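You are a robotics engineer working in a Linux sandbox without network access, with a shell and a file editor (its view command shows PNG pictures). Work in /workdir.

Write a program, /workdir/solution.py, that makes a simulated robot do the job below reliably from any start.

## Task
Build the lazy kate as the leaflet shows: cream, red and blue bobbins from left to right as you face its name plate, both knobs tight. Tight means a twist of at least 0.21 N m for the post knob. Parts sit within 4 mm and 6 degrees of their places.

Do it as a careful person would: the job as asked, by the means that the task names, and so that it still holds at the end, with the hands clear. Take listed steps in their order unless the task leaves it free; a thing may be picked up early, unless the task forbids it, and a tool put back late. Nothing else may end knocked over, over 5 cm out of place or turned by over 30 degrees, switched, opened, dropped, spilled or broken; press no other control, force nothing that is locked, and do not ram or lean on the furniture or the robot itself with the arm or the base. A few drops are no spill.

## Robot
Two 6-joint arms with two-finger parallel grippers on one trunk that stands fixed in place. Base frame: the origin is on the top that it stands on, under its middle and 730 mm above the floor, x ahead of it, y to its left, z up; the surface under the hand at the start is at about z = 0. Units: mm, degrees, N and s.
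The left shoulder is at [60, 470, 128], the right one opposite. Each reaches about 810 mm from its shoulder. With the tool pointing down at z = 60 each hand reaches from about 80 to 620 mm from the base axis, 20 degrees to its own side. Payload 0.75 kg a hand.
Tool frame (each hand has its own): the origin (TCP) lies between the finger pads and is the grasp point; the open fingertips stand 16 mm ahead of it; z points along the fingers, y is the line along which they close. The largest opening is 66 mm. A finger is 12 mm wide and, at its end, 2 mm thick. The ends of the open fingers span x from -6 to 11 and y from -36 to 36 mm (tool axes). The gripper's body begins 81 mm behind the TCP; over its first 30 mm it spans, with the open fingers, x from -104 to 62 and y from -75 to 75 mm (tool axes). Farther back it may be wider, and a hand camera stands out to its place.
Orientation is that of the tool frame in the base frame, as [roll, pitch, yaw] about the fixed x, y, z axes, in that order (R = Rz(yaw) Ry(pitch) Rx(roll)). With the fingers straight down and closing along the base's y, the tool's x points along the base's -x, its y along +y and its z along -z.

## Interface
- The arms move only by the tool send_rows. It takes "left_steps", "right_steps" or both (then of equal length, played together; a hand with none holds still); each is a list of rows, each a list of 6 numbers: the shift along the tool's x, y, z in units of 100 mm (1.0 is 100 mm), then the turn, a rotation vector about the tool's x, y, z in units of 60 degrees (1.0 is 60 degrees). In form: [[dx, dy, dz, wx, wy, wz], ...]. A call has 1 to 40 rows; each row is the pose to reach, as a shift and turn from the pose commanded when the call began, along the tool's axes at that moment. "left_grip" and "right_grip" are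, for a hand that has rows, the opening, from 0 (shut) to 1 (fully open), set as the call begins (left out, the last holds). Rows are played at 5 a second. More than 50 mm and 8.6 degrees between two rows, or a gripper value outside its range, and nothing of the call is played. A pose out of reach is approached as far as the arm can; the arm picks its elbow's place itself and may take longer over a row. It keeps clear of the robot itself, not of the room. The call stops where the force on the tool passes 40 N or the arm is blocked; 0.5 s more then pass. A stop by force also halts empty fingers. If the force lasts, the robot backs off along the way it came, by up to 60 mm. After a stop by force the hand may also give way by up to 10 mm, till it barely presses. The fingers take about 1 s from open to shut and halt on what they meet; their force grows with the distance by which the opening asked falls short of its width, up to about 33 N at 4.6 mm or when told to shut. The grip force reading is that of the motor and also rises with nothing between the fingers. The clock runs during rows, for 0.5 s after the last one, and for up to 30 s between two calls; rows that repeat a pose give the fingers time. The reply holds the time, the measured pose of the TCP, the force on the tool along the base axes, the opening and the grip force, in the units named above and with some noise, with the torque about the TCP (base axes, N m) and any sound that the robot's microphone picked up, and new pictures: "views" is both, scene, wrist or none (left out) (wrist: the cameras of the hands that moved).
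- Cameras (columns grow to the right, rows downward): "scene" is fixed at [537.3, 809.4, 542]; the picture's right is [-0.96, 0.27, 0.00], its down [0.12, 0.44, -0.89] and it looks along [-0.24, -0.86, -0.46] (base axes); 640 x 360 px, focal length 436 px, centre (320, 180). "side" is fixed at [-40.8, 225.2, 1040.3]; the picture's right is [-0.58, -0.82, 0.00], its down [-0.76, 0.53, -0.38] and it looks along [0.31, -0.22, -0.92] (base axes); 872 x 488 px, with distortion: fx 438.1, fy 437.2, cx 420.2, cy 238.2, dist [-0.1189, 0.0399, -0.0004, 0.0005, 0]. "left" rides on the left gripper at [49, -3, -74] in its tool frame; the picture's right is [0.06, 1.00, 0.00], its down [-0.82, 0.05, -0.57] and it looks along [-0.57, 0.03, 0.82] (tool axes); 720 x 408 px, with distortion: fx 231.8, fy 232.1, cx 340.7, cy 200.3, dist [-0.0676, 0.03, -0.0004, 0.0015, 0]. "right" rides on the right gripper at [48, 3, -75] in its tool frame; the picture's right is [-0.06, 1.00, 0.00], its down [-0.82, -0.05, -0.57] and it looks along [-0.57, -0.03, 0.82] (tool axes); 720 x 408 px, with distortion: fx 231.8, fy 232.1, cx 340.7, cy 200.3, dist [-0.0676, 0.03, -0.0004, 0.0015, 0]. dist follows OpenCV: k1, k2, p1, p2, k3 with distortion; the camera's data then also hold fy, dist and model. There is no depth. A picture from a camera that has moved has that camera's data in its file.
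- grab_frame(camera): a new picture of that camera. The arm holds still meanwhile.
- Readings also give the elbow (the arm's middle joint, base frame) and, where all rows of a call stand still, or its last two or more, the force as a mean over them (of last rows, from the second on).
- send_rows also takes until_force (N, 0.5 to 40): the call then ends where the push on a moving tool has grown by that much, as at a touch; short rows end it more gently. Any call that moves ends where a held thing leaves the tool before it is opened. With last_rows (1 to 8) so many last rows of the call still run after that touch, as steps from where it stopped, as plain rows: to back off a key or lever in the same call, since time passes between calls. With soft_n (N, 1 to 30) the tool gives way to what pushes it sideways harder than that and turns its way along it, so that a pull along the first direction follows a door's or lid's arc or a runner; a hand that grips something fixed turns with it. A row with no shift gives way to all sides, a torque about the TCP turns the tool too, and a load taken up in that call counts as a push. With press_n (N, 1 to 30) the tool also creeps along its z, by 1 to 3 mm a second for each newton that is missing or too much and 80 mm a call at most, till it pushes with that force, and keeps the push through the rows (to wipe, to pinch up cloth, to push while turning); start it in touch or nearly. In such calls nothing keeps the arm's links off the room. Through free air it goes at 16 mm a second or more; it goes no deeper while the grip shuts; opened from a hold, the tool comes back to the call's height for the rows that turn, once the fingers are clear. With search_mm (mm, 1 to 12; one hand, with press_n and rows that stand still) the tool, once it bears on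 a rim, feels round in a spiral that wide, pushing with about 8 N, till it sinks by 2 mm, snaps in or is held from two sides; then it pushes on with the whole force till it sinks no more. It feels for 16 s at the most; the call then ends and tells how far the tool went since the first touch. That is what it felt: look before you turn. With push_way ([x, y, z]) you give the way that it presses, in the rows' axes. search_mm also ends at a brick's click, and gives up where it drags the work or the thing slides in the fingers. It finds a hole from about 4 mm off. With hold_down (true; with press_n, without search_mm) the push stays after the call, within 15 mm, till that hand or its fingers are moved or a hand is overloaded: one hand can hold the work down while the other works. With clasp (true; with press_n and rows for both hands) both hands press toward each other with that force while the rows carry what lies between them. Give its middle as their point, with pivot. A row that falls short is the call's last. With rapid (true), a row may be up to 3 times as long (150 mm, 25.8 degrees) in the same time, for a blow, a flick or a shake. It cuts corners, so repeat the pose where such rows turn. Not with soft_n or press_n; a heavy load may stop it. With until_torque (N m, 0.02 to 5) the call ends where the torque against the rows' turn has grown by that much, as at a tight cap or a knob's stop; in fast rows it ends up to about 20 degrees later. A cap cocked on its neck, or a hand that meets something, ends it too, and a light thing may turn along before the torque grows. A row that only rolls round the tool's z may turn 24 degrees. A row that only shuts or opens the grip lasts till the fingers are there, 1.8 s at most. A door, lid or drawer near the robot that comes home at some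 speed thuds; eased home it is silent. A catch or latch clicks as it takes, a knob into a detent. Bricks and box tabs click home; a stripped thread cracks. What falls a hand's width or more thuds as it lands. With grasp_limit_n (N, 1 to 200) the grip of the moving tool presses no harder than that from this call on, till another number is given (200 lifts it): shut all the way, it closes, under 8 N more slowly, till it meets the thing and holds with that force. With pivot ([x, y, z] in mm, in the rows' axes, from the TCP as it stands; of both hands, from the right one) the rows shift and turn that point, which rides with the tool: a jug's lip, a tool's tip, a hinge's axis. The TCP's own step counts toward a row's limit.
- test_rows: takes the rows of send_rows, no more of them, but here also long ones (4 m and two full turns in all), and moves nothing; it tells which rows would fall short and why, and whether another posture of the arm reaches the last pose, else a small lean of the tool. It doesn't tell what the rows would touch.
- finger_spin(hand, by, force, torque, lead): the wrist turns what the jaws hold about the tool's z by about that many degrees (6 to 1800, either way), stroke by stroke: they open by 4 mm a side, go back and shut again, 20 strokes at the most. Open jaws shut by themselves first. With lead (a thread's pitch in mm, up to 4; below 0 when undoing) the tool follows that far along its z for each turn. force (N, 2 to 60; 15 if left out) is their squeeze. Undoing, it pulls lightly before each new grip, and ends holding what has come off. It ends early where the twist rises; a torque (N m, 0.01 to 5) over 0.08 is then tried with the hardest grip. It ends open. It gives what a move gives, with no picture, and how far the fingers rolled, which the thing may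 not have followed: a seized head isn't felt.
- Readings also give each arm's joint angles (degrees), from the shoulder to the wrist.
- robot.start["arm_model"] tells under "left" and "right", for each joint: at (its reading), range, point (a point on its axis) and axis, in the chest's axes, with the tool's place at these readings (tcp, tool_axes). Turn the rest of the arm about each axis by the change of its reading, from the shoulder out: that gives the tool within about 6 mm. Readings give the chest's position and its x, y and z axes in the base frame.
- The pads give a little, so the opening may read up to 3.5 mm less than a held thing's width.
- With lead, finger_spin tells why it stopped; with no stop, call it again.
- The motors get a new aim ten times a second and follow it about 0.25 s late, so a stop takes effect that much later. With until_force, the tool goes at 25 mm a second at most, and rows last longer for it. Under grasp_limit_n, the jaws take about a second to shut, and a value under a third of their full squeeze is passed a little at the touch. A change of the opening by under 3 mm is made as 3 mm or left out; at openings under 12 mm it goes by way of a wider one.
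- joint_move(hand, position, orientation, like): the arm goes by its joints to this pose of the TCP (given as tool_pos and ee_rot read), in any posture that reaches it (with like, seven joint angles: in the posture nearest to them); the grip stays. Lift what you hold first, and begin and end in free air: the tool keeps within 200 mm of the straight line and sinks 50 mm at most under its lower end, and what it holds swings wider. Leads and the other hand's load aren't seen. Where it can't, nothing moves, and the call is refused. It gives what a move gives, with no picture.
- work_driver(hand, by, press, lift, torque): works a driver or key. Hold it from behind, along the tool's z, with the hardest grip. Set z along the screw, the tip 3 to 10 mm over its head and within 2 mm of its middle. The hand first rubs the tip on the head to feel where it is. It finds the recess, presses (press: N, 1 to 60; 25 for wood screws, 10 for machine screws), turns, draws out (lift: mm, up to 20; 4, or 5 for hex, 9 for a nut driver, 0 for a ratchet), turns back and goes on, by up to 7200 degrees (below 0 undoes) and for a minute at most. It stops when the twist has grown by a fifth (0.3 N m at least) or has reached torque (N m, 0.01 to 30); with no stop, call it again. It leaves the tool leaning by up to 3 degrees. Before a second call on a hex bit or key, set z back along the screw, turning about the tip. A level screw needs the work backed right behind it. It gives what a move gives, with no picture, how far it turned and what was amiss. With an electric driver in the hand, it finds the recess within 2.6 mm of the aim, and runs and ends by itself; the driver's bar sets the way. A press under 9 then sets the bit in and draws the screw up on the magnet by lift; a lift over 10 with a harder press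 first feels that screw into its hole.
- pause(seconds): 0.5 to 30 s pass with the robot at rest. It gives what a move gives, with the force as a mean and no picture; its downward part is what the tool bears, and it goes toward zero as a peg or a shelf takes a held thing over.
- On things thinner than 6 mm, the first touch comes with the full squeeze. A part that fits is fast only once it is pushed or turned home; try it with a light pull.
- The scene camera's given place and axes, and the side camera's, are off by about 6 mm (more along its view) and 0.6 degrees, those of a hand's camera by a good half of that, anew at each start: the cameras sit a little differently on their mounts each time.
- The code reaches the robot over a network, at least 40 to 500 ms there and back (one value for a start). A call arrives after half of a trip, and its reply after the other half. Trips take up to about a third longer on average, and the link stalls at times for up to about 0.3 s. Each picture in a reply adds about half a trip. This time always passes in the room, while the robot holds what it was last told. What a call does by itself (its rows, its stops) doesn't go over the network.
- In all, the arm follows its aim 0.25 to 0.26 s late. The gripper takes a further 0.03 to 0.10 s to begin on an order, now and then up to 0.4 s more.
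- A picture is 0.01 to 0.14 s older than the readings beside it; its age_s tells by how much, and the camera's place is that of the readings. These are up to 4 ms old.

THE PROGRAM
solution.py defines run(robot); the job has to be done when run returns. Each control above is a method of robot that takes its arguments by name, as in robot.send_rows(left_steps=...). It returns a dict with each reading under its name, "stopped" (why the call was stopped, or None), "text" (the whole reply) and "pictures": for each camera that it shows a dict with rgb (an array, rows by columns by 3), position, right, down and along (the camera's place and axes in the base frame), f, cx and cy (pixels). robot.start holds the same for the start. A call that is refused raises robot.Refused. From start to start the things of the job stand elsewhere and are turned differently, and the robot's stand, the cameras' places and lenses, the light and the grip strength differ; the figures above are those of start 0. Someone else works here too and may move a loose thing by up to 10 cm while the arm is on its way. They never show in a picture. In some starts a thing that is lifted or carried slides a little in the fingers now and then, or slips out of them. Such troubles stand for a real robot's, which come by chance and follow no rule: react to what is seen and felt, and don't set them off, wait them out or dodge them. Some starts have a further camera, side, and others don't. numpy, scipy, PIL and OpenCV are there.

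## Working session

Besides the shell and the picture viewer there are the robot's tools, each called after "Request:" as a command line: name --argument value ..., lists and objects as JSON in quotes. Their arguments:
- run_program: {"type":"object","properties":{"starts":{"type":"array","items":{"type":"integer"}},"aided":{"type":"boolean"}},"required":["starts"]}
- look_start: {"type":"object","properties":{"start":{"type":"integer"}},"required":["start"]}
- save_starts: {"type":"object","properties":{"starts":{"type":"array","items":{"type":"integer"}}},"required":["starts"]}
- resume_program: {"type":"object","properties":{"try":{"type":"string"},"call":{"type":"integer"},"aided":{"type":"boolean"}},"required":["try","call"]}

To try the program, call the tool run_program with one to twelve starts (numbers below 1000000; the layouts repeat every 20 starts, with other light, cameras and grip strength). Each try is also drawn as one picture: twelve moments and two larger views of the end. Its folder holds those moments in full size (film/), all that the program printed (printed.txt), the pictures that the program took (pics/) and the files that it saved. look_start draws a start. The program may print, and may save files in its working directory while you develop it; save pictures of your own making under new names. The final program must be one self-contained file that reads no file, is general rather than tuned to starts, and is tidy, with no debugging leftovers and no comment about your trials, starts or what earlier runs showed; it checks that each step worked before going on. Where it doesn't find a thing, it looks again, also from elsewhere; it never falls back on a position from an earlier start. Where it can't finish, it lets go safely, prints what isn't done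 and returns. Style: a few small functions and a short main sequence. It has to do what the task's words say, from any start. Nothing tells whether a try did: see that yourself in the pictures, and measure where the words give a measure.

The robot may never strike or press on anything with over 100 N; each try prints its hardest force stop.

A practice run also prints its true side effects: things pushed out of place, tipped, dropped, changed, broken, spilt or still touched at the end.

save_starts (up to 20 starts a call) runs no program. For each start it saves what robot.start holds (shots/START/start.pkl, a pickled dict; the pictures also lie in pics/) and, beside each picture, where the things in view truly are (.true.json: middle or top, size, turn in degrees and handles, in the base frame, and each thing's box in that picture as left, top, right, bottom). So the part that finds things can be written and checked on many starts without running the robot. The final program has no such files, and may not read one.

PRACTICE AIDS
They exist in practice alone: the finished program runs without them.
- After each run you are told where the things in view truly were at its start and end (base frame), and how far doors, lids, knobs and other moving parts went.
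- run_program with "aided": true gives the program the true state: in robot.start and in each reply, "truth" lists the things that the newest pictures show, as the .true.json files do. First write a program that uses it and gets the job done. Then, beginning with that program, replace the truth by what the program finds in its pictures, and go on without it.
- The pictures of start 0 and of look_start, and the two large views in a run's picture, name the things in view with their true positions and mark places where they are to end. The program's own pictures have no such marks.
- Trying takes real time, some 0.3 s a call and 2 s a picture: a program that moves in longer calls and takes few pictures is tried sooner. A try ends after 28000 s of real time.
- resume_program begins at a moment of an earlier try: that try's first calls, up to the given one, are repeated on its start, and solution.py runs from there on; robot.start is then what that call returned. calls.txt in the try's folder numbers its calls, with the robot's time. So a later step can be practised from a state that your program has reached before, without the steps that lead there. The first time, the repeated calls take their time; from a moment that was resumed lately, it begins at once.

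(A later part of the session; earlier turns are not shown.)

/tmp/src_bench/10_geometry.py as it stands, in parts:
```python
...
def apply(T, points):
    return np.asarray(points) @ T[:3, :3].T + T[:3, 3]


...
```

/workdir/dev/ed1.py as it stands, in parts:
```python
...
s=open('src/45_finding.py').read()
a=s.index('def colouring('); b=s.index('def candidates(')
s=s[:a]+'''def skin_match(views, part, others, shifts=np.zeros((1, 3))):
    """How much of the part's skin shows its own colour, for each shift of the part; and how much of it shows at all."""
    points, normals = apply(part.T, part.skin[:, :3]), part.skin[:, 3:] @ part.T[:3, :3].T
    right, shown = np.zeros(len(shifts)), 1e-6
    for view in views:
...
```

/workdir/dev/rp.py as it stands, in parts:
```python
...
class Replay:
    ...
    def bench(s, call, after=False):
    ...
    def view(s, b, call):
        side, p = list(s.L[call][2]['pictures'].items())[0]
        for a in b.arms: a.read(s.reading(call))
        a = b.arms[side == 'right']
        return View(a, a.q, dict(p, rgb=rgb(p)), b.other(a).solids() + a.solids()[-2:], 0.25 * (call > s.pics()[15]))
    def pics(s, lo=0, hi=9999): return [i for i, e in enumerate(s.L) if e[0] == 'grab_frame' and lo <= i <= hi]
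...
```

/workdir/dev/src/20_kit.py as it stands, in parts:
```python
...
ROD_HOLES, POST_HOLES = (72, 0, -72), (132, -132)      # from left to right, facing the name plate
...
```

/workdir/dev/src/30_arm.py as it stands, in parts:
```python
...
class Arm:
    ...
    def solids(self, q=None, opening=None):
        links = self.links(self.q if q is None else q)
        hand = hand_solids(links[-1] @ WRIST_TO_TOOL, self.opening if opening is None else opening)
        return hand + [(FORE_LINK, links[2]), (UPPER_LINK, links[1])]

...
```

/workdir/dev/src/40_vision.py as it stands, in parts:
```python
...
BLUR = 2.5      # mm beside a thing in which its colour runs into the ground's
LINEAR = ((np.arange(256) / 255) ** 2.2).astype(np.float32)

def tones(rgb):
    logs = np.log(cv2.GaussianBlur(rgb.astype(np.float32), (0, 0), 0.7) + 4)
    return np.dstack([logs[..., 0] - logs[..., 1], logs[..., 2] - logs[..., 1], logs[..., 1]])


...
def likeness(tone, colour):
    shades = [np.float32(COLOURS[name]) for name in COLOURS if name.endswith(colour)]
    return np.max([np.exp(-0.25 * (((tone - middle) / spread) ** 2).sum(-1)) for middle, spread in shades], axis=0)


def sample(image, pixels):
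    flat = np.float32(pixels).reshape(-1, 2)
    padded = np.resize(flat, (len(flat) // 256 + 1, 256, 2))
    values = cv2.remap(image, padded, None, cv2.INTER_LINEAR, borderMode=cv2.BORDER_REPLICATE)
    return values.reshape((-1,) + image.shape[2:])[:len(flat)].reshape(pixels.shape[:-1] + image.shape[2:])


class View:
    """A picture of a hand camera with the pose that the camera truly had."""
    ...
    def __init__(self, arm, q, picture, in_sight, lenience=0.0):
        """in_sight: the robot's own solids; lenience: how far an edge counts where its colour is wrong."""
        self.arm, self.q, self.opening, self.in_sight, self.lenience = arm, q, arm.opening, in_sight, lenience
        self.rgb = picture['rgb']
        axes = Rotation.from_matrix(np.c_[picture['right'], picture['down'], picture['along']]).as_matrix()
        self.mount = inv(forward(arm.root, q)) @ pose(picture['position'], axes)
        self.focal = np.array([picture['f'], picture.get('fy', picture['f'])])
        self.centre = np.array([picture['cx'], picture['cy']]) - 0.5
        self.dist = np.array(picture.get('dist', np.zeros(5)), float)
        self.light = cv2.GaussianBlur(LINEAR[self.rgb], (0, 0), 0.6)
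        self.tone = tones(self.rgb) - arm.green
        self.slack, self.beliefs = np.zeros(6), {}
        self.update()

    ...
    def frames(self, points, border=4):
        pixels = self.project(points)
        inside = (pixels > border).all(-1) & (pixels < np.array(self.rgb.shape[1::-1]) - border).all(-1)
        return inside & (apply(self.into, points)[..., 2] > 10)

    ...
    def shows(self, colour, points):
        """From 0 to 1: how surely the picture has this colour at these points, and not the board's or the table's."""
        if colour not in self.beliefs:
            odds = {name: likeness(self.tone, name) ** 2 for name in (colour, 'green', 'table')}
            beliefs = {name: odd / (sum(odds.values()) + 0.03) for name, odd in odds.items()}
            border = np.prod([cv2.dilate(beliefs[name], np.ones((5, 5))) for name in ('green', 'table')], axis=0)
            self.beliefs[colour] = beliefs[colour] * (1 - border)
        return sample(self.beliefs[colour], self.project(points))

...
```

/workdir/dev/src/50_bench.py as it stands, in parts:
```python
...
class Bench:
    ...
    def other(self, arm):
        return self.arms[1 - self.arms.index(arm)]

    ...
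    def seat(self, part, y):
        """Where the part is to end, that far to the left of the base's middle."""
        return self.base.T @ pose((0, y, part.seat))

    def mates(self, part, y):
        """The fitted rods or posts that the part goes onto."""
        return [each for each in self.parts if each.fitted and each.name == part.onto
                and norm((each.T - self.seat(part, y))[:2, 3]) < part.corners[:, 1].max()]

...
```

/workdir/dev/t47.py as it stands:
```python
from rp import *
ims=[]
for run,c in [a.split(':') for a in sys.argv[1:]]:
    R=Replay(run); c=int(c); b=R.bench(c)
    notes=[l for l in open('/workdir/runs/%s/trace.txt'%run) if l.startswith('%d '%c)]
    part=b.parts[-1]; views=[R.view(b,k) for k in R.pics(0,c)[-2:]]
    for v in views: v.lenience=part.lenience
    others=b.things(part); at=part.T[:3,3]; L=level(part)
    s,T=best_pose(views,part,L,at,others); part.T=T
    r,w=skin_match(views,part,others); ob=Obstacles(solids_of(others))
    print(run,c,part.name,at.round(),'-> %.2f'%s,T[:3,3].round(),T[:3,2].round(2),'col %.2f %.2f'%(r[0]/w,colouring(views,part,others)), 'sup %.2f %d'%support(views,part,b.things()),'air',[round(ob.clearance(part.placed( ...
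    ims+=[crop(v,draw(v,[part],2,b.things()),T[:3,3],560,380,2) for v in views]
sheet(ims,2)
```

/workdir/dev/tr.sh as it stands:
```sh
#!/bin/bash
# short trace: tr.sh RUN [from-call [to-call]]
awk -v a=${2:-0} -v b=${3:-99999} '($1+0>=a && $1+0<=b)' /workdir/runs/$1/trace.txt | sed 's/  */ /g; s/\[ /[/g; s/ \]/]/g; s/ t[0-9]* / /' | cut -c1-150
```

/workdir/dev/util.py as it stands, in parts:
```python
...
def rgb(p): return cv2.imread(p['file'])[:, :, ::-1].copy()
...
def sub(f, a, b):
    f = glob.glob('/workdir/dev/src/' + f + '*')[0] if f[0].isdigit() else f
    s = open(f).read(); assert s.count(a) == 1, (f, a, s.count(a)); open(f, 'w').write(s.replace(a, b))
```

Request:
run_program --starts '[160,161,162,164,165,167,168,171,172,175,176,179]'

```text
start 160: the program ran to its end; ended at 1510 s after 667 calls; force stops 0; side effects: none; picture: runs/026_start160/film.png
truly, at the start (base frame, mm): steel rod middle [395.0, -205.0, 86.0], turned -90.0 degrees; brake whorl middle [162.0, 99.0, 11.0], turned -91.0 degrees; cream yarn bobbin middle [290.0, 315.0, 55.0], turned -90.0 degrees; steel rod middle [395.0, -265.0, 86.0], turned -90.0 degrees; brake whorl middle [248.0, -277.0, 14.0], turned 130.0 degrees; red yarn bobbin middle [349.0, 236.0, 55.0], turned -9.0 degrees; steel rod middle [395.0, -325.0, 86.0], turned -90.0 degrees; brake whorl middle [328.0, -267.0, 14.0], turned 55.0 degrees; blue yarn bobbin middle [449.0, 351.0, 55.0], turned 61.0 degrees; post middle [225.0, 250.0, 91.0], turned -90.0 degrees; post middle [225.0, -210.0, 91.0], turned -90.0 degrees; top rail middle [455.0, -220.0, 16.0], turned -94.0 degrees; post knob middle [222.0, 297.0, 18.0], turned -78.0 degrees; post knob middle [310.0, -174.0, 18.0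], turned -113.0 degrees; lazy kate base middle [305.0, 20.0, 26.0], turned -90.0 degrees; lazy kate kit board middle [335.0, 20.0, 19.0], turned -90.0 degrees
truly, at the end (base frame, mm): steel rod middle [305.0, -52.0, 93.0], turned -45.0 degrees; brake whorl middle [305.0, 92.0, 47.0], turned 43.0 degrees; cream yarn bobbin middle [306.0, 92.0, 98.0], turned -109.0 degrees; steel rod middle [305.0, 20.0, 93.0], turned -63.0 degrees; brake whorl middle [305.0, -52.0, 47.0], turned 164.0 degrees; red yarn bobbin middle [304.0, 20.0, 98.0], turned -41.0 degrees; steel rod middle [305.0, 92.0, 93.0], turned -51.0 degrees; brake whorl middle [305.0, 20.0, 47.0], turned 92.0 degrees; blue yarn bobbin middle [305.0, -52.0, 98.0], turned -6.0 degrees; post middle [305.0, 152.0, 100.0], turned -93.0 degrees; post middle [305.0, -112.0, 100.0], turned -93.0 degrees; top rail middle [305.0, 21.0, 159.0], turned -90.0 degrees; post knob middle [305.0, 152.0, 175.0], turned -72.0 degrees; post knob middle [305.0, -112.0, 175.0], turned -156.0 degrees
The lazy kate is built, and both knobs are tight.

start 161: the program ran to its end; ended at 1582 s after 711 calls; force stops 0; side effects: none; picture: runs/026_start161/film.png
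truly, at the start (base frame, mm): steel rod middle [395.0, -205.0, 86.0], turned -90.0 degrees; brake whorl middle [254.0, -312.0, 14.0], turned -101.0 degrees; cream yarn bobbin middle [288.0, 343.0, 55.0], turned 101.0 degrees; steel rod middle [395.0, -265.0, 86.0], turned -90.0 degrees; brake whorl middle [400.0, -414.0, 14.0], turned 13.0 degrees; red yarn bobbin middle [471.0, 298.0, 55.0], turned 79.0 degrees; steel rod middle [395.0, -325.0, 86.0], turned -90.0 degrees; brake whorl middle [482.0, -298.0, 14.0], turned 84.0 degrees; blue yarn bobbin middle [329.0, 529.0, 27.0], turned -10.0 degrees; post middle [225.0, 250.0, 91.0], turned -90.0 degrees; post middle [225.0, -210.0, 91.0], turned -90.0 degrees; top rail middle [459.0, 96.0, 16.0], turned 84.0 degrees; post knob middle [196.0, 350.0, 18.0], turned 100.0 degrees; post knob middle [159.0, -198.0, 13.0], turned 95.0 degrees; lazy kate base middle [305.0, 20.0, 26.0], turned -90.0 degrees; lazy kate kit board middle [335.0, 20.0, 19.0], turned -90.0 degrees
truly, at the end (base frame, mm): steel rod middle [305.0, -52.0, 93.0], turned -75.0 degrees; brake whorl middle [305.0, -52.0, 47.0], turned -142.0 degrees; cream yarn bobbin middle [305.0, 91.0, 98.0], turned 78.0 degrees; steel rod middle [305.0, 20.0, 93.0], turned -74.0 degrees; brake whorl middle [305.0, 20.0, 47.0], turned -50.0 degrees; red yarn bobbin middle [305.0, 19.0, 98.0], turned 23.0 degrees; steel rod middle [305.0, 92.0, 93.0], turned -69.0 degrees; brake whorl middle [305.0, 92.0, 47.0], turned -21.0 degrees; blue yarn bobbin middle [304.0, -52.0, 98.0], turned 30.0 degrees; post middle [305.0, 152.0, 100.0], turned -92.0 degrees; post middle [305.0, -112.0, 100.0], turned -92.0 degrees; top rail middle [306.0, 20.0, 159.0],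 turned 90.0 degrees; post knob middle [305.0, 152.0, 175.0], turned 66.0 degrees; post knob middle [305.0, -112.0, 175.0], turned 104.0 degrees
The lazy kate is built, and both knobs are tight.

start 162: the program ran to its end; ended at 1516 s after 731 calls; force stops 0; side effects: none; picture: runs/026_start162/film.png
truly, at the start (base frame, mm): steel rod middle [395.0, -205.0, 86.0], turned -90.0 degrees; brake whorl middle [440.0, -261.0, 14.0], turned 174.0 degrees; cream yarn bobbin middle [290.0, 315.0, 55.0], turned -90.0 degrees; steel rod middle [395.0, -265.0, 86.0], turned -90.0 degrees; brake whorl middle [422.0, -389.0, 14.0], turned 65.0 degrees; red yarn bobbin middle [385.0, 298.0, 55.0], turned 46.0 degrees; steel rod middle [395.0, -325.0, 86.0], turned -90.0 degrees; brake whorl middle [263.0, -372.0, 14.0], turned 65.0 degrees; blue yarn bobbin middle [440.0, 405.0, 55.0], turned 83.0 degrees; post middle [225.0, 250.0, 91.0], turned -90.0 degrees; post middle [225.0, -210.0, 91.0], turned -90.0 degrees; top rail middle [430.0, 20.0, 22.0], turned -90.0 degrees; post knob middle [223.0, 398.0, 18.0], turned -114.0 degrees; post knob middle [332.0, -332.0, 18.0], turned 165.0 degrees; lazy kate base middle [305.0, 20.0, 26.0], turned -90.0 degrees; lazy kate kit board middle [335.0, 20.0, 19.0], turned -90.0 degrees
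truly, at the end (base frame, mm): steel rod middle [305.0, -52.0, 93.0], turned -74.0 degrees; brake whorl middle [305.0, 20.0, 47.0], turned 19.0 degrees; cream yarn bobbin middle [305.0, 91.0, 98.0], turned -110.0 degrees; steel rod middle [305.0, 20.0, 93.0], turned -62.0 degrees; brake whorl middle [305.0, 92.0, 47.0], turned -40.0 degrees; red yarn bobbin middle [304.0, 19.0, 98.0], turned 8.0 degrees; steel rod middle [305.0, 92.0, 93.0], turned -35.0 degrees; brake whorl middle [305.0, -52.0, 47.0], turned 85.0 degrees; blue yarn bobbin middle [304.0, -52.0, 98.0], turned 52.0 degrees; post middle [305.0, 152.0, 100.0], turned -92.0 degrees; post middle [305.0, -112.0, 100.0], turned -93.0 degrees; top rail middle [305.0, 21.0, 159.0], turned -90.0 degrees; post knob middle [305.0, 152.0, 175.0], turned -174.0 degrees; post knob middle [305.0, -112.0, 175.0], turned 176.0 degrees
The lazy kate is built, and both knobs are tight.

start 164: the program did not end by itself; ended at 140 s after 45 calls; force stops 0; side effects: none; picture: runs/026_start164/film.png
truly, at the start (base frame, mm): steel rod middle [395.0, -205.0, 86.0], turned -90.0 degrees; brake whorl middle [181.0, 34.0, 14.0], turned -153.0 degrees; cream yarn bobbin middle [290.0, 315.0, 55.0], turned -90.0 degrees; steel rod middle [395.0, -265.0, 86.0], turned -90.0 degrees; brake whorl middle [195.0, -272.0, 14.0], turned -101.0 degrees; red yarn bobbin middle [331.0, 226.0, 55.0], turned -80.0 degrees; steel rod middle [395.0, -325.0, 86.0], turned -90.0 degrees; brake whorl middle [213.0, -112.0, 14.0], turned -103.0 degrees; blue yarn bobbin middle [416.0, 363.0, 55.0], turned 81.0 degrees; post middle [225.0, 250.0, 91.0], turned -90.0 degrees; post middle [225.0, -210.0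, 91.0], turned -90.0 degrees; top rail middle [491.0, 249.0, 16.0], turned -89.0 degrees; post knob middle [201.0, 293.0, 18.0], turned 33.0 degrees; post knob middle [157.0, -330.0, 13.0], turned 78.0 degrees; lazy kate base middle [305.0, 20.0, 26.0], turned -90.0 degrees; lazy kate kit board middle [335.0, 20.0, 19.0], turned -90.0 degrees
truly, at the end (base frame, mm): steel rod middle [395.0, -205.0, 86.0], turned -90.0 degrees; brake whorl middle [181.0, 34.0, 14.0], turned -153.0 degrees; cream yarn bobbin middle [290.0, 315.0, 55.0], turned -90.0 degrees; steel rod middle [395.0, -265.0, 86.0], turned -90.0 degrees; brake whorl middle [195.0, -272.0, 14.0], turned -101.0 degrees; red yarn bobbin middle [331.0, 226.0, 55.0], turned -80.0 degrees; steel rod middle [395.0, -325.0, 86.0], turned -90.0 degrees; brake whorl middle [213.0, -112.0, 14.0], turned -103.0 degrees; blue yarn bobbin middle [416.0, 363.0, 55.0], turned 81.0 degrees; post middle [225.0, 250.0, 91.0], turned -90.0 degrees; post middle [225.0, -210.0, 91.0], turned -90.0 degrees; top rail middle [491.0, 249.0, 16.0], turned -89.0 degrees; post knob middle [201.0, 293.0, 18.0], turned 33.0 degrees; post knob middle [157.0, -330.0, 13.0], turned 78.0 degrees; lazy kate base middle [305.0, 20.0, 26.0], turned -90.0 degrees; lazy kate kit board middle [335.0, 20.0, 19.0], turned -90.0 degrees

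start 165: the program ran to its end; ended at 1524 s after 696 calls; force stops 0; side effects: none; picture: runs/026_start165/film.png
truly, at the start (base frame, mm): steel rod middle [395.0, -155.0, 86.0], turned -90.0 degrees; brake whorl middle [180.0, -224.0, 14.0], turned 110.0 degrees; cream yarn bobbin middle [290.0, 365.0, 55.0], turned -90.0 degrees; steel rod middle [395.0, -215.0, 86.0], turned -90.0 degrees; brake whorl middle [191.0, -49.0, 14.0], turned -45.0 degrees; red yarn bobbin middle [366.0, 278.0, 55.0], turned -116.0 degrees; steel rod middle [395.0, -275.0, 86.0], turned -90.0 degrees; brake whorl middle [103.0, -129.0, 5.0], turned 144.0 degrees; blue yarn bobbin middle [391.0, 383.0, 55.0], turned 61.0 degrees; post middle [225.0, 300.0, 91.0], turned -90.0 degrees; post middle [225.0, -160.0, 91.0], turned -90.0 degrees; top rail middle [430.0, 70.0, 22.0], turned -90.0 degrees; post knob middle [262.0, 424.0, 18.0], turned 0.0 degrees; post knob middle [299.0, -236.0, 18.0], turned -19.0 degrees; lazy kate base middle [305.0, 70.0, 26.0], turned -90.0 degrees; lazy kate kit board middle [335.0, 70.0, 19.0], turned -90.0 degrees
truly, at the end (base frame, mm): steel rod middle [305.0, 142.0, 93.0], turned 13.0 degrees; brake whorl middle [305.0, -2.0, 47.0], turned 166.0 degrees; cream yarn bobbin middle [306.0, 143.0, 98.0], turned -96.0 degrees; steel rod middle [305.0, -2.0, 93.0], turned -75.0 degrees; brake whorl middle [305.0, 70.0, 47.0], turned -26.0 degrees; red yarn bobbin middle [305.0, 70.0, 98.0], turned -149.0 degrees; steel rod middle [305.0, 70.0, 93.0], turned -74.0 degrees; brake whorl middle [305.0, 142.0, 47.0], turned 169.0 degrees; blue yarn bobbin middle [305.0, -1.0, 98.0], turned 43.0 degrees; post middle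 [305.0, 203.0, 100.0], turned -92.0 degrees; post middle [304.0, -62.0, 101.0], turned -92.0 degrees; top rail middle [304.0, 71.0, 160.0], turned -90.0 degrees; post knob middle [304.0, 203.0, 175.0], turned -59.0 degrees; post knob middle [304.0, -62.0, 176.0], turned -24.0 degrees; lazy kate base middle [305.0, 70.0, 26.0], turned -90.0 degrees
The lazy kate is built, and both knobs are tight.

start 167: the program ran to its end; ended at 1989 s after 997 calls; force stops 0; side effects: none; picture: runs/026_start167/film.png
truly, at the start (base frame, mm): steel rod middle [395.0, -205.0, 86.0], turned -90.0 degrees; brake whorl middle [158.0, -189.0, 10.0], turned -76.0 degrees; cream yarn bobbin middle [305.0, 347.0, 55.0], turned -74.0 degrees; steel rod middle [395.0, -265.0, 86.0], turned -90.0 degrees; brake whorl middle [475.0, -383.0, 14.0], turned 29.0 degrees; red yarn bobbin middle [390.0, 253.0, 55.0], turned 10.0 degrees; steel rod middle [395.0, -325.0, 86.0], turned -90.0 degrees; brake whorl middle [442.0, -266.0, 14.0], turned -21.0 degrees; blue yarn bobbin middle [395.0, 383.0, 55.0], turned -49.0 degrees; post middle [225.0, 250.0, 91.0], turned -90.0 degrees; post middle [225.0, -210.0, 91.0], turned -90.0 degrees; top rail middle [489.0, 54.0, 16.0], turned -95.0 degrees; post knob middle [180.0, 309.0, 18.0], turned 28.0 degrees; post knob middle [300.0, -246.0, 18.0], turned -21.0 degrees; lazy kate base middle [305.0, 20.0, 26.0], turned -90.0 degrees; lazy kate kit board middle [335.0, 20.0, 19.0], turned -90.0 degrees
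truly, at the end (base frame, mm): steel rod middle [305.0, -52.0, 93.0], turned -74.0 degrees; brake whorl middle [305.0, 92.0, 47.0], turned -88.0 degrees; cream yarn bobbin middle [306.0, 92.0, 98.0], turned -106.0 degrees; steel rod middle [305.0, 20.0, 93.0], turned -59.0 degrees; brake whorl middle [305.0, 19.0, 47.0], turned 73.0 degrees; red yarn bobbin middle [305.0, 20.0, 98.0], turned -29.0 degrees; steel rod middle [305.0, 92.0, 93.0], turned -46.0 degrees; brake whorl middle [305.0, -52.0, 47.0], turned -119.0 degrees; blue yarn bobbin middle [304.0, -52.0, 98.0], turned -65.0 degrees; post middle [305.0, 152.0, 100.0], turned -92.0 degrees; post middle [305.0, -112.0, 100.0], turned -92.0 degrees; top rail middle [305.0, 20.0, 159.0], turned -90.0 degrees; post knob middle [305.0, 152.0, 175.0], turned 146.0 degrees; post knob middle [305.0, -113.0, 175.0], turned -30.0 degrees
The lazy kate is built, and both knobs are tight.

start 168: the simulator could not run this start; take another

start 171: the program ran to its end; ended at 1606 s after 671 calls; force stops 0; side effects: none; picture: runs/026_start171/film.png
truly, at the start (base frame, mm): steel rod middle [395.0, -155.0, 86.0], turned -90.0 degrees; brake whorl middle [430.0, -194.0, 14.0], turned 95.0 degrees; cream yarn bobbin middle [310.0, 327.0, 55.0], turned -15.0 degrees; steel rod middle [395.0, -215.0, 86.0], turned -90.0 degrees; brake whorl middle [326.0, -378.0, 11.0], turned 2.0 degrees; red yarn bobbin middle [397.0, 299.0, 55.0], turned 61.0 degrees; steel rod middle [395.0, -275.0, 86.0], turned -90.0 degrees; brake whorl middle [175.0, -178.0, 14.0], turned -25.0 degrees; blue yarn bobbin middle [373.0, 472.0, 55.0], turned -91.0 degrees; post middle [225.0,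 300.0, 91.0], turned -90.0 degrees; post middle [225.0, -160.0, 91.0], turned -90.0 degrees; top rail middle [438.0, 99.0, 22.0], turned -89.0 degrees; post knob middle [282.0, 490.0, 18.0], turned 114.0 degrees; post knob middle [263.0, -294.0, 18.0], turned 64.0 degrees; lazy kate base middle [305.0, 70.0, 26.0], turned -90.0 degrees; lazy kate kit board middle [335.0, 70.0, 19.0], turned -90.0 degrees
truly, at the end (base frame, mm): steel rod middle [305.0, 142.0, 93.0], turned 12.0 degrees; brake whorl middle [305.0, -1.0, 47.0], turned -15.0 degrees; cream yarn bobbin middle [305.0, 141.0, 98.0], turned 7.0 degrees; steel rod middle [305.0, -2.0, 93.0], turned -68.0 degrees; brake whorl middle [305.0, 69.0, 47.0], turned 88.0 degrees; red yarn bobbin middle [304.0, 70.0, 98.0], turned 11.0 degrees; steel rod middle [305.0, 70.0, 93.0], turned -48.0 degrees; brake whorl middle [305.0, 142.0, 47.0], turned -98.0 degrees; blue yarn bobbin middle [305.0, -2.0, 98.0], turned -121.0 degrees; post middle [305.0, 202.0, 100.0], turned 178.0 degrees; post middle [305.0, -62.0, 100.0], turned -93.0 degrees; top rail middle [305.0, 70.0, 159.0], turned -90.0 degrees; post knob middle [305.0, 202.0, 175.0], turned 42.0 degrees; post knob middle [305.0, -62.0, 175.0], turned 78.0 degrees; lazy kate base middle [305.0, 70.0, 26.0], turned -90.0 degrees
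The lazy kate is built, and both knobs are tight.

start 172: the program ran to its end; ended at 1556 s after 687 calls; force stops 0; side effects: none; picture: runs/026_start172/film.png
truly, at the start (base frame, mm): steel rod middle [395.0, -305.0, 86.0], turned -90.0 degrees; brake whorl middle [396.0, -260.0, 14.0], turned -71.0 degrees; cream yarn bobbin middle [231.0, 269.0, 55.0], turned -19.0 degrees; steel rod middle [395.0, -365.0, 86.0], turned -90.0 degrees; brake whorl middle [344.0, -325.0, 14.0], turned 41.0 degrees; red yarn bobbin middle [419.0, 198.0, 55.0], turned -148.0 degrees; steel rod middle [395.0, -425.0, 86.0], turned -90.0 degrees; brake whorl middle [271.0, -524.0, 13.0], turned -145.0 degrees; blue yarn bobbin middle [348.0, 306.0, 55.0], turned 95.0 degrees; post middle [225.0, 150.0, 91.0], turned -90.0 degrees; post middle [225.0, -310.0, 91.0], turned -90.0 degrees; top rail middle [467.0, -222.0, 16.0], turned 82.0 degrees; post knob middle [157.0, 325.0, 11.0], turned 4.0 degrees; post knob middle [249.0, -353.0, 18.0], turned -157.0 degrees; lazy kate leaflet middle [615.0, -83.0, 213.0], turned -90.0 degrees; lazy kate base middle [305.0, -80.0, 26.0], turned -90.0 degrees
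truly, at the end (base frame, mm): steel rod middle [305.0, -8.0, 93.0], turned -47.0 degrees; brake whorl middle [305.0, -81.0, 47.0], turned -167.0 degrees; cream yarn bobbin middle [306.0, -7.0, 98.0], turned -103.0 degrees; steel rod middle [305.0, -152.0, 93.0], turned -58.0 degrees; brake whorl middle [305.0, -152.0, 47.0], turned 83.0 degrees; red yarn bobbin middle [305.0, -80.0, 98.0], turned 102.0 degrees; steel rod middle [305.0, -80.0, 93.0], turned -35.0 degrees; brake whorl middle [305.0, -8.0, 47.0], turned -53.0 degrees; blue yarn bobbin middle [305.0, -152.0, 98.0], turned -9.0 degrees; post middle [305.0, 52.0, 100.0], turned -92.0 degrees; post middle [305.0, -212.0, 100.0], turned -92.0 degrees; top rail middle [305.0, -80.0, 159.0], turned 90.0 degrees; post knob middle [306.0, 52.0, 175.0], turned -15.0 degrees; post knob middle [305.0, -212.0, 175.0], turned 136.0 degrees; lazy kate base middle [305.0, -80.0, 26.0], turned -90.0 degrees; lazy kate kit board middle [335.0, -80.0, 19.0], turned -90.0 degrees
The lazy kate is built, and both knobs are tight.

start 175: the simulator could not run this start; take another

start 176: the program ran to its end; ended at 1546 s after 708 calls; force stops 0; side effects: none; picture: runs/026_start176/film.png
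truly, at the start (base frame, mm): steel rod middle [395.0, -155.0, 86.0], turned -90.0 degrees; brake whorl middle [216.0, 132.0, 14.0], turned -10.0 degrees; cream yarn bobbin middle [259.0, 392.0, 55.0], turned -117.0 degrees; steel rod middle [395.0, -215.0, 86.0], turned -90.0 degrees; brake whorl middle [488.0, -177.0, 14.0], turned 57.0 degrees; red yarn bobbin middle [395.0, 310.0, 55.0], turned -18.0 degrees; steel rod middle [395.0, -275.0, 86.0], turned -90.0 degrees; brake whorl middle [330.0, -386.0, 10.0], turned 77.0 degrees; blue yarn bobbin middle [384.0, 500.0, 55.0], turned -164.0 degrees; post middle [225.0, 300.0, 91.0], turned -90.0 degrees; post middle [225.0, -160.0, 91.0], turned -90.0 degrees; top rail middle [430.0, 70.0, 22.0], turned -90.0 degrees; post knob middle [171.0, 351.0, 18.0], turned 100.0 degrees; post knob middle [248.0, -281.0, 18.0], turned 87.0 degrees; lazy kate base middle [305.0, 70.0, 26.0], turned -90.0 degrees; lazy kate kit board middle [335.0, 70.0, 19.0], turned -90.0 degrees
truly, at the end (base frame, mm): steel rod middle [305.0, -2.0, 93.0], turned -74.0 degrees; brake whorl middle [305.0, 142.0, 47.0], turned -61.0 degrees; cream yarn bobbin middle [305.0, 142.0, 98.0], turned -71.0 degrees; steel rod middle [305.0, 70.0, 93.0], turned -57.0 degrees; brake whorl middle [305.0, 70.0, 47.0], turned -21.0 degrees; red yarn bobbin middle [305.0, 70.0, 98.0], turned -71.0 degrees; steel rod middle [305.0, 142.0, 93.0], turned -120.0 degrees; brake whorl middle [304.0, -2.0, 47.0], turned -156.0 degrees; blue yarn bobbin middle [304.0, -2.0, 98.0], turned 107.0 degrees; post middle [305.0, 202.0, 100.0], turned -92.0 degrees; post middle [305.0, -62.0, 100.0], turned -92.0 degrees; top rail middle [305.0, 71.0, 159.0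], turned -90.0 degrees; post knob middle [305.0, 202.0, 175.0], turned 108.0 degrees; post knob middle [305.0, -62.0, 175.0], turned 75.0 degrees; lazy kate base middle [305.0, 70.0, 26.0], turned -90.0 degrees
The lazy kate is built, and both knobs are tight.

start 179: the simulator could not run this start; take another
```

```bash
cd /workdir/dev; python3 sm.py 026 | cut -c1-600; ls -la ../runs/026_start164 ../runs/026_start168 ../runs/025_start144; cat ../runs/026_start164/printed.txt | tail; tail -12 ../runs/026_start164/calls.txt; free -m; dmesg 2>/dev/null | tail -5
```

```text
160 | 177 whorl:moved; 406 rail:slip; 551 knob:restage | tighten x2
161 | 164 whorl:moved; 591 knob:restage; 613 knob:conf0.54 | tighten x2
162 |  | tighten x2
165 | 246 cream:slip | tighten x3
167 | 45 rail:draw_nearer; 317 blue:moved; 545 rail:rail does not go into its place; 682 rail:rail does not go into its place; 780 knob:restage | tighten x2
171 | 550 knob:nogrip | tighten x2
172 | 50 cream:closer0.52; 475 knob:restage | tighten x3
176 | 487 knob:restage | tighten x2
../runs/025_start144:
total 108
drwxr-xr-x   4 agent agent  4096 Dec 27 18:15 .
drwxr-xr-x 114 agent agent  4096 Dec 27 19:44 ..
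drwxr-xr-x   2 agent agent  4096 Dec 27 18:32 .link
drwxr-xr-x   2 agent agent  4096 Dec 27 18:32 pics
-rw-r--r--   1 agent agent     0 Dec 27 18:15 printed.txt
-rw-r--r--   1 agent agent 90294 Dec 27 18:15 solution.py

../runs/026_start164:
total 1484
drwxr-xr-x   4 agent agent    4096 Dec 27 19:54 .
drwxr-xr-x 114 agent agent    4096 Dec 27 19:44 ..
-rw-r--r--   1 agent agent     915 Jan  1  1970 calls.txt
drwxr-xr-x   2 agent agent    4096 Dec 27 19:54 film
-rw-r--r--   1 agent agent 1403510 Jan  1  1970 film.png
drwxr-xr-x   2 agent agent    4096 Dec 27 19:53 pics
-rw-r--r--   1 agent agent       0 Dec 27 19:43 printed.txt
-rw-r--r--   1 agent agent   90679 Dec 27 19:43 solution.py

../runs/026_start168:
total 108
drwxr-xr-x   4 agent agent  4096 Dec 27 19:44 .
drwxr-xr-x 114 agent agent  4096 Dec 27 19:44 ..
drwxr-xr-x   2 agent agent  4096 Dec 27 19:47 .link
drwxr-xr-x   2 agent agent  4096 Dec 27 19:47 pics
-rw-r--r--   1 agent agent     0 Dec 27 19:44 printed.txt
-rw-r--r--   1 agent agent 90679 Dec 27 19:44 solution.py
34 73.6 s send_rows
35 73.9 s grab_frame
36 79.1 s send_rows
37 97.7 s send_rows
38 99.5 s send_rows
39 102.8 s send_rows
40 103.2 s grab_frame
41 107.5 s send_rows
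42 107.8 s grab_frame
43 111.5 s send_rows
44 136.1 s send_rows
45 139.3 s grab_frame
               total        used        free      shared  buff/cache   available
Mem:            3984         366        3635          13         213        3618
Swap:              0           0           0
```

```bash
cd /workdir/dev; export OMP_NUM_THREADS=1; cat > ed18.py <<'E'
from util import sub
sub('40', '''def sample(image, pixels):
''', '''def packed(image):
    """An image in half the memory."""
    return np.int16(np.rint(image * FINE))


def sample(image, pixels):
    """The values of a packed image at these pixels."""
''')
sub('40', "borderMode=cv2.BORDER_REPLICATE)\n", "borderMode=cv2.BORDER_REPLICATE) / FINE\n")
sub('40', "LINEAR = (", "FINE = np.float32(4096)\nLINEAR = (")
sub('40', "        self.rgb = picture['rgb']\n", "        rgb = picture['rgb']\n")
sub('40', """        self.light = cv2.GaussianBlur(LINEAR[self.rgb], (0, 0), 0.6)
        self.tone = tones(self.rgb) - arm.green
""", """        self.light = packed(cv2.GaussianBlur(LINEAR[rgb], (0, 0), 0.6))
        self.tone = packed(tones(rgb) - arm.green)
""")
sub('40', "np.array(self.rgb.shape[1::-1])", "np.array(self.tone.shape[1::-1])")
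sub('40', "likeness(self.tone, name) ** 2", "likeness(self.tone / FINE, name) ** 2")
sub('40', "            self.beliefs[colour] = beliefs[colour] * (1 - border)\n", "            self.beliefs = dict([*list(self.beliefs.items())[-1:], (colour, packed(beliefs[colour] * (1 - border)))])\n")
sub('/workdir/dev/rp.py', "        return View(a, a.q, dict(p, rgb=rgb(p)), b.other(a).solids() + a.solids()[-2:], 0.25 * (call > s.pics()[15]))", "        v = View(a, a.q, dict(p, rgb=rgb(p)), b.other(a).solids() + a.solids()[-2:], 0.25 * (call > s.pics()[15]))\n        if __name__ == '__main__' or 'MEM' not in sys.argv: v.rgb = rgb(p)\n        return v")
E
python3 ed18.py; grep -n "\.tone\|\.light\|\.rgb" src/*; time python3 t57.py MEM; python3 bench.py 020_start103 020_start106 020_start112; python3 t47.py 023_start135:318 023_start120:184
```

```text
src/40_vision.py:68:        self.light = packed(cv2.GaussianBlur(LINEAR[rgb], (0, 0), 0.6))
src/40_vision.py:69:        self.tone = packed(tones(rgb) - arm.green)
src/40_vision.py:90:        inside = (pixels > border).all(-1) & (pixels < np.array(self.tone.shape[1::-1]) - border).all(-1)
src/40_vision.py:103:            odds = {name: likeness(self.tone / FINE, name) ** 2 for name in (colour, 'green', 'table')}
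src/40_vision.py:133:        light = sum(sample(self.light, lines + k * along[:, None]) for k in (-1, 0, 1)) / 3
src/40_vision.py:134:        tone, colours, own = sample(self.tone, lines), thing.colours[rows], np.zeros(lines.shape[:2])
src/50_bench.py:233:            hue, seen = sample(view.tone, view.project(face))[:, :2], view.sees(face, self.things())
import 88 88
log 94 94
views 163 155
cal 208 190
post 208 190
post 208 190
rod 208 190
rod 208 190
rod 208 190
red bobbin 208 201
cream bobbin 208 201
blue bobbin 208 202
rail 208 203
whorl 208 203
whorl 208 203
whorl 208 203
knob 208 203
knob 208 203
020103 32s re0.68/0.92 cr0.70/0.63 bl0.60/0.84 ra0.93/0.87 wh0.93/0.91 wh0.85/0.89 wh0.84/0.91(0.91) kn0.81/0.79 kn0.62/0.69
020106 44s re0.62/0.89 cr0.76/0.65 bl0.67/0.82 ra0.85/0.92(0.77) wh0.78/0.89 wh0.85/0.90 wh0.76/0.86(0.88) kn0.62/0.75 kn0.54/0.68
020112 34s re0.70/0.92 cr0.62/0.60 bl0.66/0.81 ra0.89/0.84 wh0.83/0.89 wh0.86/0.88 wh0.83/0.85(0.89) kn0.69/0.77 kn0.42/0.62(0.84)
023_start135 318 cream bobbin [265. 213.  35.] -> 0.54 [265. 214.  38.] [0.87 0.5  0.01] col 0.73 1.00 sup 0.53 307 air [np.float64(0.6), np.float64(1.2)] 2
023_start120 184 rod [378. -26.  13.] -> 0.53 [378. -27.  13.] [ 0.01  1.   -0.01] col 0.72 1.00 sup 0.41 284 air [np.float64(-0.4), np.float64(-0.4)] 2
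real	0m30.536s
user	0m28.974s
sys	0m0.237s
```

```bash
cd /workdir/dev; ./tr.sh 026_start167 440 770 | grep -v "regrip\|stroke" | cut -c1-130 | grep -v "^[0-9]* measure" | head -90
```

```text
455 sink 181.50 [0.9 -1.1 4.9 -0.5 -0.3 0.]
456 sink 179.00 [1. -1.7 7.4 -0.7 -0.4 0.1]
457 sink 176.50 [1.1 -1.8 9.9 -1.2 -0.6 0.]
459 ends [186.3 186.6]
464 watch [470.1 -142.8 235.5] 223.27
476 sink 181.50 [0.6 -1.5 4.7 -0.7 -0.2 0.]
477 sink 179.00 [0.5 -1.7 7.2 -1.1 -0.4 0.1]
478 sink 176.50 [0.4 -1.7 9.6 -1.4 -0.6 0.1]
480 ends [186.4 186.3]
486 watch [148.7 -70.9 230.1] 118.66
494 sink 181.50 [-0.3 0.1 4.7 -0.3 -0.4 0.1]
495 sink 179.00 [-0.1 -1.3 7.3 -0.7 -0.3 0.2]
496 sink 176.50 [0.1 -2.3 9.6 -1.1 -0.5 0.2]
498 ends [186.4 186.6]
504 watch [466.3 -141.2 237.2] 223.18
518 sink 181.50 [1. -0.3 1.9 -0.1 -0. 0.]
519 sink 179.00 [1. -0.4 2.7 -0.1 -0.1 -0.]
521 ends [186.6 177.]
527 watch [119.6 -80. 295.4] 117.82
540 sink 181.50 [0.9 -0.2 3.5 -0.3 -0.1 0.1]
541 sink 179.00 [1. -0.9 4.2 -0.4 -0.2 -0.]
542 sink 176.50 [1. -0.5 3.1 -0.3 -0.2 -0.]
544 ends [186.3 172.3]
545 TROUBLE the rail does not go into its place
558 PLAN rail pick_up left 0.50 [392.5 198.7 16.] [307.4 19. 159.5]
560 confirm rail 0.98 178 [0.2 0. -0.8 -0.2 1.8 -0.1]
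564 grip [-0.7 -2.2 -1.1] [-0.7 -2.2 -1.1] 25.50
571 watch [147.4 -71.8 230.3] 118.09
590 sink 181.50 [0.9 0.3 5. -0.5 -0.3 0.4]
591 sink 179.00 [0.8 -0.3 7.4 -0.9 -0.4 0.4]
592 sink 176.50 [1.2 -0.9 9.9 -1.1 -0.4 0.3]
594 ends [186.2 186.1]
600 watch [468.3 -143.4 238.7] 223.67
613 sink 181.50 [0.3 -1.6 4.9 -0.7 0.2 -0.1]
614 sink 179.00 [-0.2 0.1 1.8 -0.4 0.3 -0.2]
616 ends [186.6 175.1]
623 watch [146.7 -70.3 229.2] 117.71
633 sink 181.50 [-0. -0.8 3.3 0. -0.2 -0.1]
634 sink 179.00 [0.2 -0.9 2.1 0. -0.2 0.1]
636 ends [175.8 186.2]
643 watch [433.2 -110.8 223.8] 223.28
655 sink 181.50 [-0.4 0.1 3.9 -0.4 0. 0.1]
656 sink 179.00 [0.2 0.4 2.8 -0.4 -0.4 0.2]
658 ends [178.6 184.5]
665 watch [146.4 -72.7 230.9] 118.00
677 sink 181.50 [0.2 -0.9 2.2 -0.4 0. 0.2]
678 sink 179.00 [0.3 -1.1 4.4 -0.4 0. 0.2]
679 sink 176.50 [0.5 -0.9 3.3 -0.4 0. 0.3]
681 ends [186.3 172.6]
682 TROUBLE the rail does not go into its place
695 PLAN rail pick_up left 0.50 [392.5 198.7 16.] [307.7 18.4 159.5]
697 confirm rail 0.98 175 [0. -0.6 -1.2 -0.3 0.8 -0.3]
701 grip [-1.1 -0.2 -0.9] [-1.1 -0.2 -0.9] 25.50
708 watch [147.2 -71.7 229.9] 118.46
716 sink 181.50 [-0.5 -0.1 4.7 -0.3 -0.3 0.3]
717 sink 179.00 [-0. -1.2 7. -0.6 -0.3 0.2]
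718 sink 176.50 [0.7 -2.8 9.7 -1.1 -0.6 0.5]
720 ends [186.3 186.3]
726 watch [469.2 -142.7 236.3] 223.19
742 sink 181.50 [-0.1 0.4 4.8 -0.4 -0.3 -0.]
743 sink 179.00 [0.1 -0.9 7.3 -1. -0.4 -0.]
744 sink 176.50 [-0.4 0.2 4.6 -0.6 -0.3 0.1]
746 ends [186.5 175.3]
753 watch [147.6 -71.2 230.6] 117.87
770 sink 181.50 [-0.4 0.3 -0.4 0. 0.2 0.2]
```

```bash
cd /workdir/dev; export OMP_NUM_THREADS=1; python3 -c "
from util import sub
sub('40','FINE = np.float32(4096)','FINE = np.float32(8000)')
sub('40','np.int16(np.rint(image * FINE))','np.int16(np.rint(np.clip(image, -4, 4) * FINE))')"
cat > t58.py <<'E'
from rp import *
run=sys.argv[1]; R=Replay(run); L=[l.split() for l in open('/workdir/runs/%s/trace.txt'%run)]
last=None
for k,w in enumerate(L):
    if len(w)>2 and w[2]=='measure': lm=int(w[0]); sh=w[3]; bs=w[-1]
    if len(w)>3 and w[2]=='sink' and w[3]=='181.50': first=(lm,sh,bs,int(w[0]))
    if len(w)>2 and w[2]=='ends':
        out=[]
        for c in (first[0],first[3],int(w[0])):
            b=R.bench(c); rail=next(p for p in b.parts if p.name=='rail'); ms=sorted(b.mates(rail,0),key=lambda m:-m.T[1,3])
            holes=sorted(apply(rail.T,np.outer(POST_HOLES,Y)-Z*7),key=lambda p:-p[1]); tops=[apply(m.T,Z*79.5) for m in ms]
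            out.append(' '.join(str((h-t)[:2].round(1)) for h,t in zip(holes,tops)))
            if c==first[0]: lean=' '.join(str((t-b.seat(rail,y)[:3,3])[:2].round(1)) for t,y in zip(tops,POST_HOLES)); n=sum(1 for x in L if x[2]=='measure' and prev<int(x[0])<=c) if last else 0
        print(first[0],first[1],first[2],'n',n,'lean',lean,'| hover',out[0],'| sunk',out[1],'| ends',np.array([h[2]+7 for h in holes]).round(0)); prev=int(w[0]); last=1
E
python3 t58.py 026_start167; python3 t58.py 025_start149; for r in 026_start160 026_start161 026_start162 026_start165 026_start171 026_start172 026_start176 025_start143 025_start146 025_start153 025_start154 025_start157 025_start158; do echo $r; python3 t58.py $r; done
```

```text
454 0.88 0.97 n 0 lean [1.2 1.9] [ 1.1 -0.6] | hover [ 0.4 -1.4] [0.5 1.1] | sunk [ 0.8 -2.5] [1.  0.1] | ends [187. 186.]
475 0.87 0.95 n 3 lean [-1.5  3.3] [-2.1  0.4] | hover [ 0.6 -1.5] [0.4 1.4] | sunk [ 0.7 -3. ] [ 0.7 -0.1] | ends [186. 186.]
493 0.92 0.88 n 2 lean [1.8 3.1] [ 1.2 -0.8] | hover [ 0.3 -1.6] [0.6 2.2] | sunk [-0.6 -1.8] [-0.1  2. ] | ends [187. 186.]
517 0.86 0.95 n 3 lean [-1.2  2.4] [-1.8  0.6] | hover [-0.1 -0.3] [-0.2  1.6] | sunk [ 0.9 -1.2] [1.1 0.6] | ends [177. 187.]
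539 0.89 0.97 n 3 lean [0.6 0.7] [ 1.3 -0.9] | hover [-0.3 -0.5] [1. 1.] | sunk [ 0.6 -1. ] [1.2 0.6] | ends [172. 186.]
589 0.93 0.90 n 5 lean [2.8 3.7] [ 2.1 -1.1] | hover [-0.9 -2.9] [0.5 1.9] | sunk [-0.1 -2.2] [1.9 2.6] | ends [186. 186.]
612 0.84 0.94 n 3 lean [-1.3  2.6] [-2.   0.5] | hover [ 0.1 -0.6] [1.  1.5] | sunk [ 0.6 -2.8] [ 0.  -0.6] | ends [175. 187.]
632 0.92 0.71 n 3 lean [1.5 2.6] [ 1.2 -0.5] | hover [ 0.2 -1.7] [-0.4  1.3] | sunk [ 0.1 -2.3] [-0.2  0.7] | ends [186. 176.]
654 0.86 0.88 n 3 lean [-1.1  2.4] [1.8 0. ] | hover [-0.3 -1.5] [-0.8  0.9] | sunk [-0.6 -1.1] [-0.2  1.3] | ends [185. 179.]
676 0.94 1.00 n 3 lean [1.3 3.3] [1.5 0. ] | hover [-0.3 -0.8] [0.1 2.5] | sunk [-0.2 -2.6] [0.6 0.6] | ends [173. 186.]
715 0.92 0.99 n 3 lean [2.  3.7] [ 1.3 -0.4] | hover [-0.8 -1.9] [0.7 2.2] | sunk [-1.2 -2.3] [0.2 1.9] | ends [186. 186.]
741 0.86 0.95 n 4 lean [-1.3  2.5] [-3.4  0.7] | hover [ 0.6 -0.9] [0.3 1. ] | sunk [ 0.  -0.6] [-0.1  1.3] | ends [175. 187.]
769 0.93 0.78 n 4 lean [1.  2.4] [ 1.4 -0.7] | hover [-1.1 -1.5] [-0.2  1.6] | sunk [-0.9 -1.3] [-0.1  1.8] | ends [182. 182.]
547 0.86 0.95 n 0 lean [1.6 0.5] [ 1.  -2.4] | hover [ 0.6 -1.1] [-0.3  1.8] | sunk [ 0.4 -1.6] [-0.5  1.3] | ends [187. 175.]
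586 0.84 0.96 n 4 lean [1.8 0.3] [ 1.2 -1.7] | hover [ 0.6 -0.5] [0.8 1.6] | sunk [ 0.  -0.6] [-0.1  1.4] | ends [186. 173.]
604 0.86 0.97 n 2 lean [2.2 1. ] [-1.4 -1.9] | hover [ 0.2 -1.2] [-0.   1.8] | sunk [-2.8 -1.2] [-1.1  1.8] | ends [175. 186.]
634 0.87 0.97 n 4 lean [1.2 0.3] [ 0.3 -1.2] | hover [ 0.3 -0.2] [-0.   1.3] | sunk [-0.1 -1.2] [0.4 0.4] | ends [180. 181.]
026_start160
444 0.85 0.96 n 0 lean [0.5 0.2] [0.  0.2] | hover [ 1.  -0.4] [ 0.7 -0.4] | sunk [ 0. -1.] [ 0.9 -1. ] | ends [178. 181.]
026_start161
477 0.92 1.00 n 0 lean [1.2 2.9] [0.4 0.1] | hover [-0.9 -1.4] [-0.3  1.4] | sunk [ 0.1 -1.8] [-0.5  1. ] | ends [179. 179.]
026_start162
492 0.89 0.87 n 0 lean [0.6 0.5] [-0.4 -0.3] | hover [-0.1 -0.1] [-0.8  0.8] | sunk [1.3 0. ] [1.8 0.9] | ends [186. 175.]
518 0.85 0.79 n 4 lean [-0.3  1.7] [-1.   0.9] | hover [-0.5  0.4] [-0.9  1.2] | sunk [-0.7 -1. ] [ 0.2 -0.2] | ends [181. 182.]
026_start165
445 0.91 0.77 n 0 lean [0.3 1.2] [0.1 0.6] | hover [ 0.6 -0.5] [0.4 0.1] | sunk [1.7 0.7] [1.5 1.3] | ends [186. 176.]
465 0.89 0.94 n 3 lean [-0.2  2.4] [-0.5  1. ] | hover [-0.8 -1.4] [-0.1  0.1] | sunk [ 0.5 -1.4] [-0.  0.] | ends [179. 179.]
026_start171
446 0.92 0.97 n 0 lean [-0.8 -1.1] [ 1.2 -0.5] | hover [0.5 0.4] [-0.5 -0.2] | sunk [ 0.9 -0.1] [ 0.1 -0.6] | ends [181. 180.]
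026_start172
463 0.82 0.90 n 0 lean [-0.5  0.3] [ 0.9 -2.6] | hover [-0.1 -1.7] [-1.1  1.2] | sunk [ 0.4 -0.8] [-0.2  2.2] | ends [182. 181.]
026_start176
473 0.91 0.83 n 0 lean [0.7 1.2] [0.2 0. ] | hover [-0.3 -0.9] [0.  0.2] | sunk [ 0.3 -0.5] [0.5 0.6] | ends [179. 178.]
025_start143
468 0.87 0.95 n 0 lean [0.7 0.3] [ 0.1 -0. ] | hover [-0.3  0.7] [-0.5  1. ] | sunk [ 0.4 -0.3] [-0.2 -0. ] | ends [180. 181.]
025_start146
469 0.87 0.94 n 0 lean [1.8 0.1] [ 0.9 -1.8] | hover [ 0.3 -0.5] [-0.9  1.5] | sunk [ 0.3 -0.7] [-0.2  1.3] | ends [186. 175.]
498 0.86 0.99 n 4 lean [3.9 0.4] [-1.5 -3.1] | hover [ 0.1 -2. ] [0.3 1.5] | sunk [-0.6 -1.3] [-0.3  2.2] | ends [186. 186.]
516 0.87 0.96 n 2 lean [1.7 0.9] [ 2.9 -3. ] | hover [ 0.4 -1.9] [0.6 2. ] | sunk [-1.8 -1.7] [-0.1  2.2] | ends [175. 186.]
549 0.84 0.99 n 5 lean [2.1 0.9] [-2.7 -3. ] | hover [-1.2 -3.2] [0.1 0.8] | sunk [ 0.3 -2. ] [-0.7  2.1] | ends [187. 187.]
582 0.80 0.93 n 4 lean [0.5 0.6] [-0.2  0.9] | hover [-0.9  0.9] [0.1 0.6] | sunk [ 0.9 -0.9] [ 0.6 -1.1] | ends [181. 183.]
025_start153
458 0.87 0.98 n 0 lean [0.8 0.3] [ 0.1 -0.6] | hover [ 0.1 -0.6] [0.2 0.3] | sunk [-1.6 -0.9] [-0.9 -0. ] | ends [180. 182.]
025_start154
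495 0.90 0.85 n 0 lean [0.  0.2] [ 1.3 -0.2] | hover [ 0.7 -0.2] [0.9 0.2] | sunk [-0.4 -1.6] [-1.3 -1.1] | ends [180. 180.]
025_start157
445 0.90 0.97 n 0 lean [-0.4  0.1] [ 1.4 -0.5] | hover [0.3 0.2] [0.3 0.7] | sunk [-0.6 -0.4] [0.2 0.2] | ends [181. 181.]
025_start158
455 0.91 0.98 n 0 lean [0.1 1.1] [ 0.7 -0.4] | hover [-0.2 -1.2] [0.2 0.3] | sunk [ 0.1 -1. ] [-0.3  0.5] | ends [181. 180.]
```

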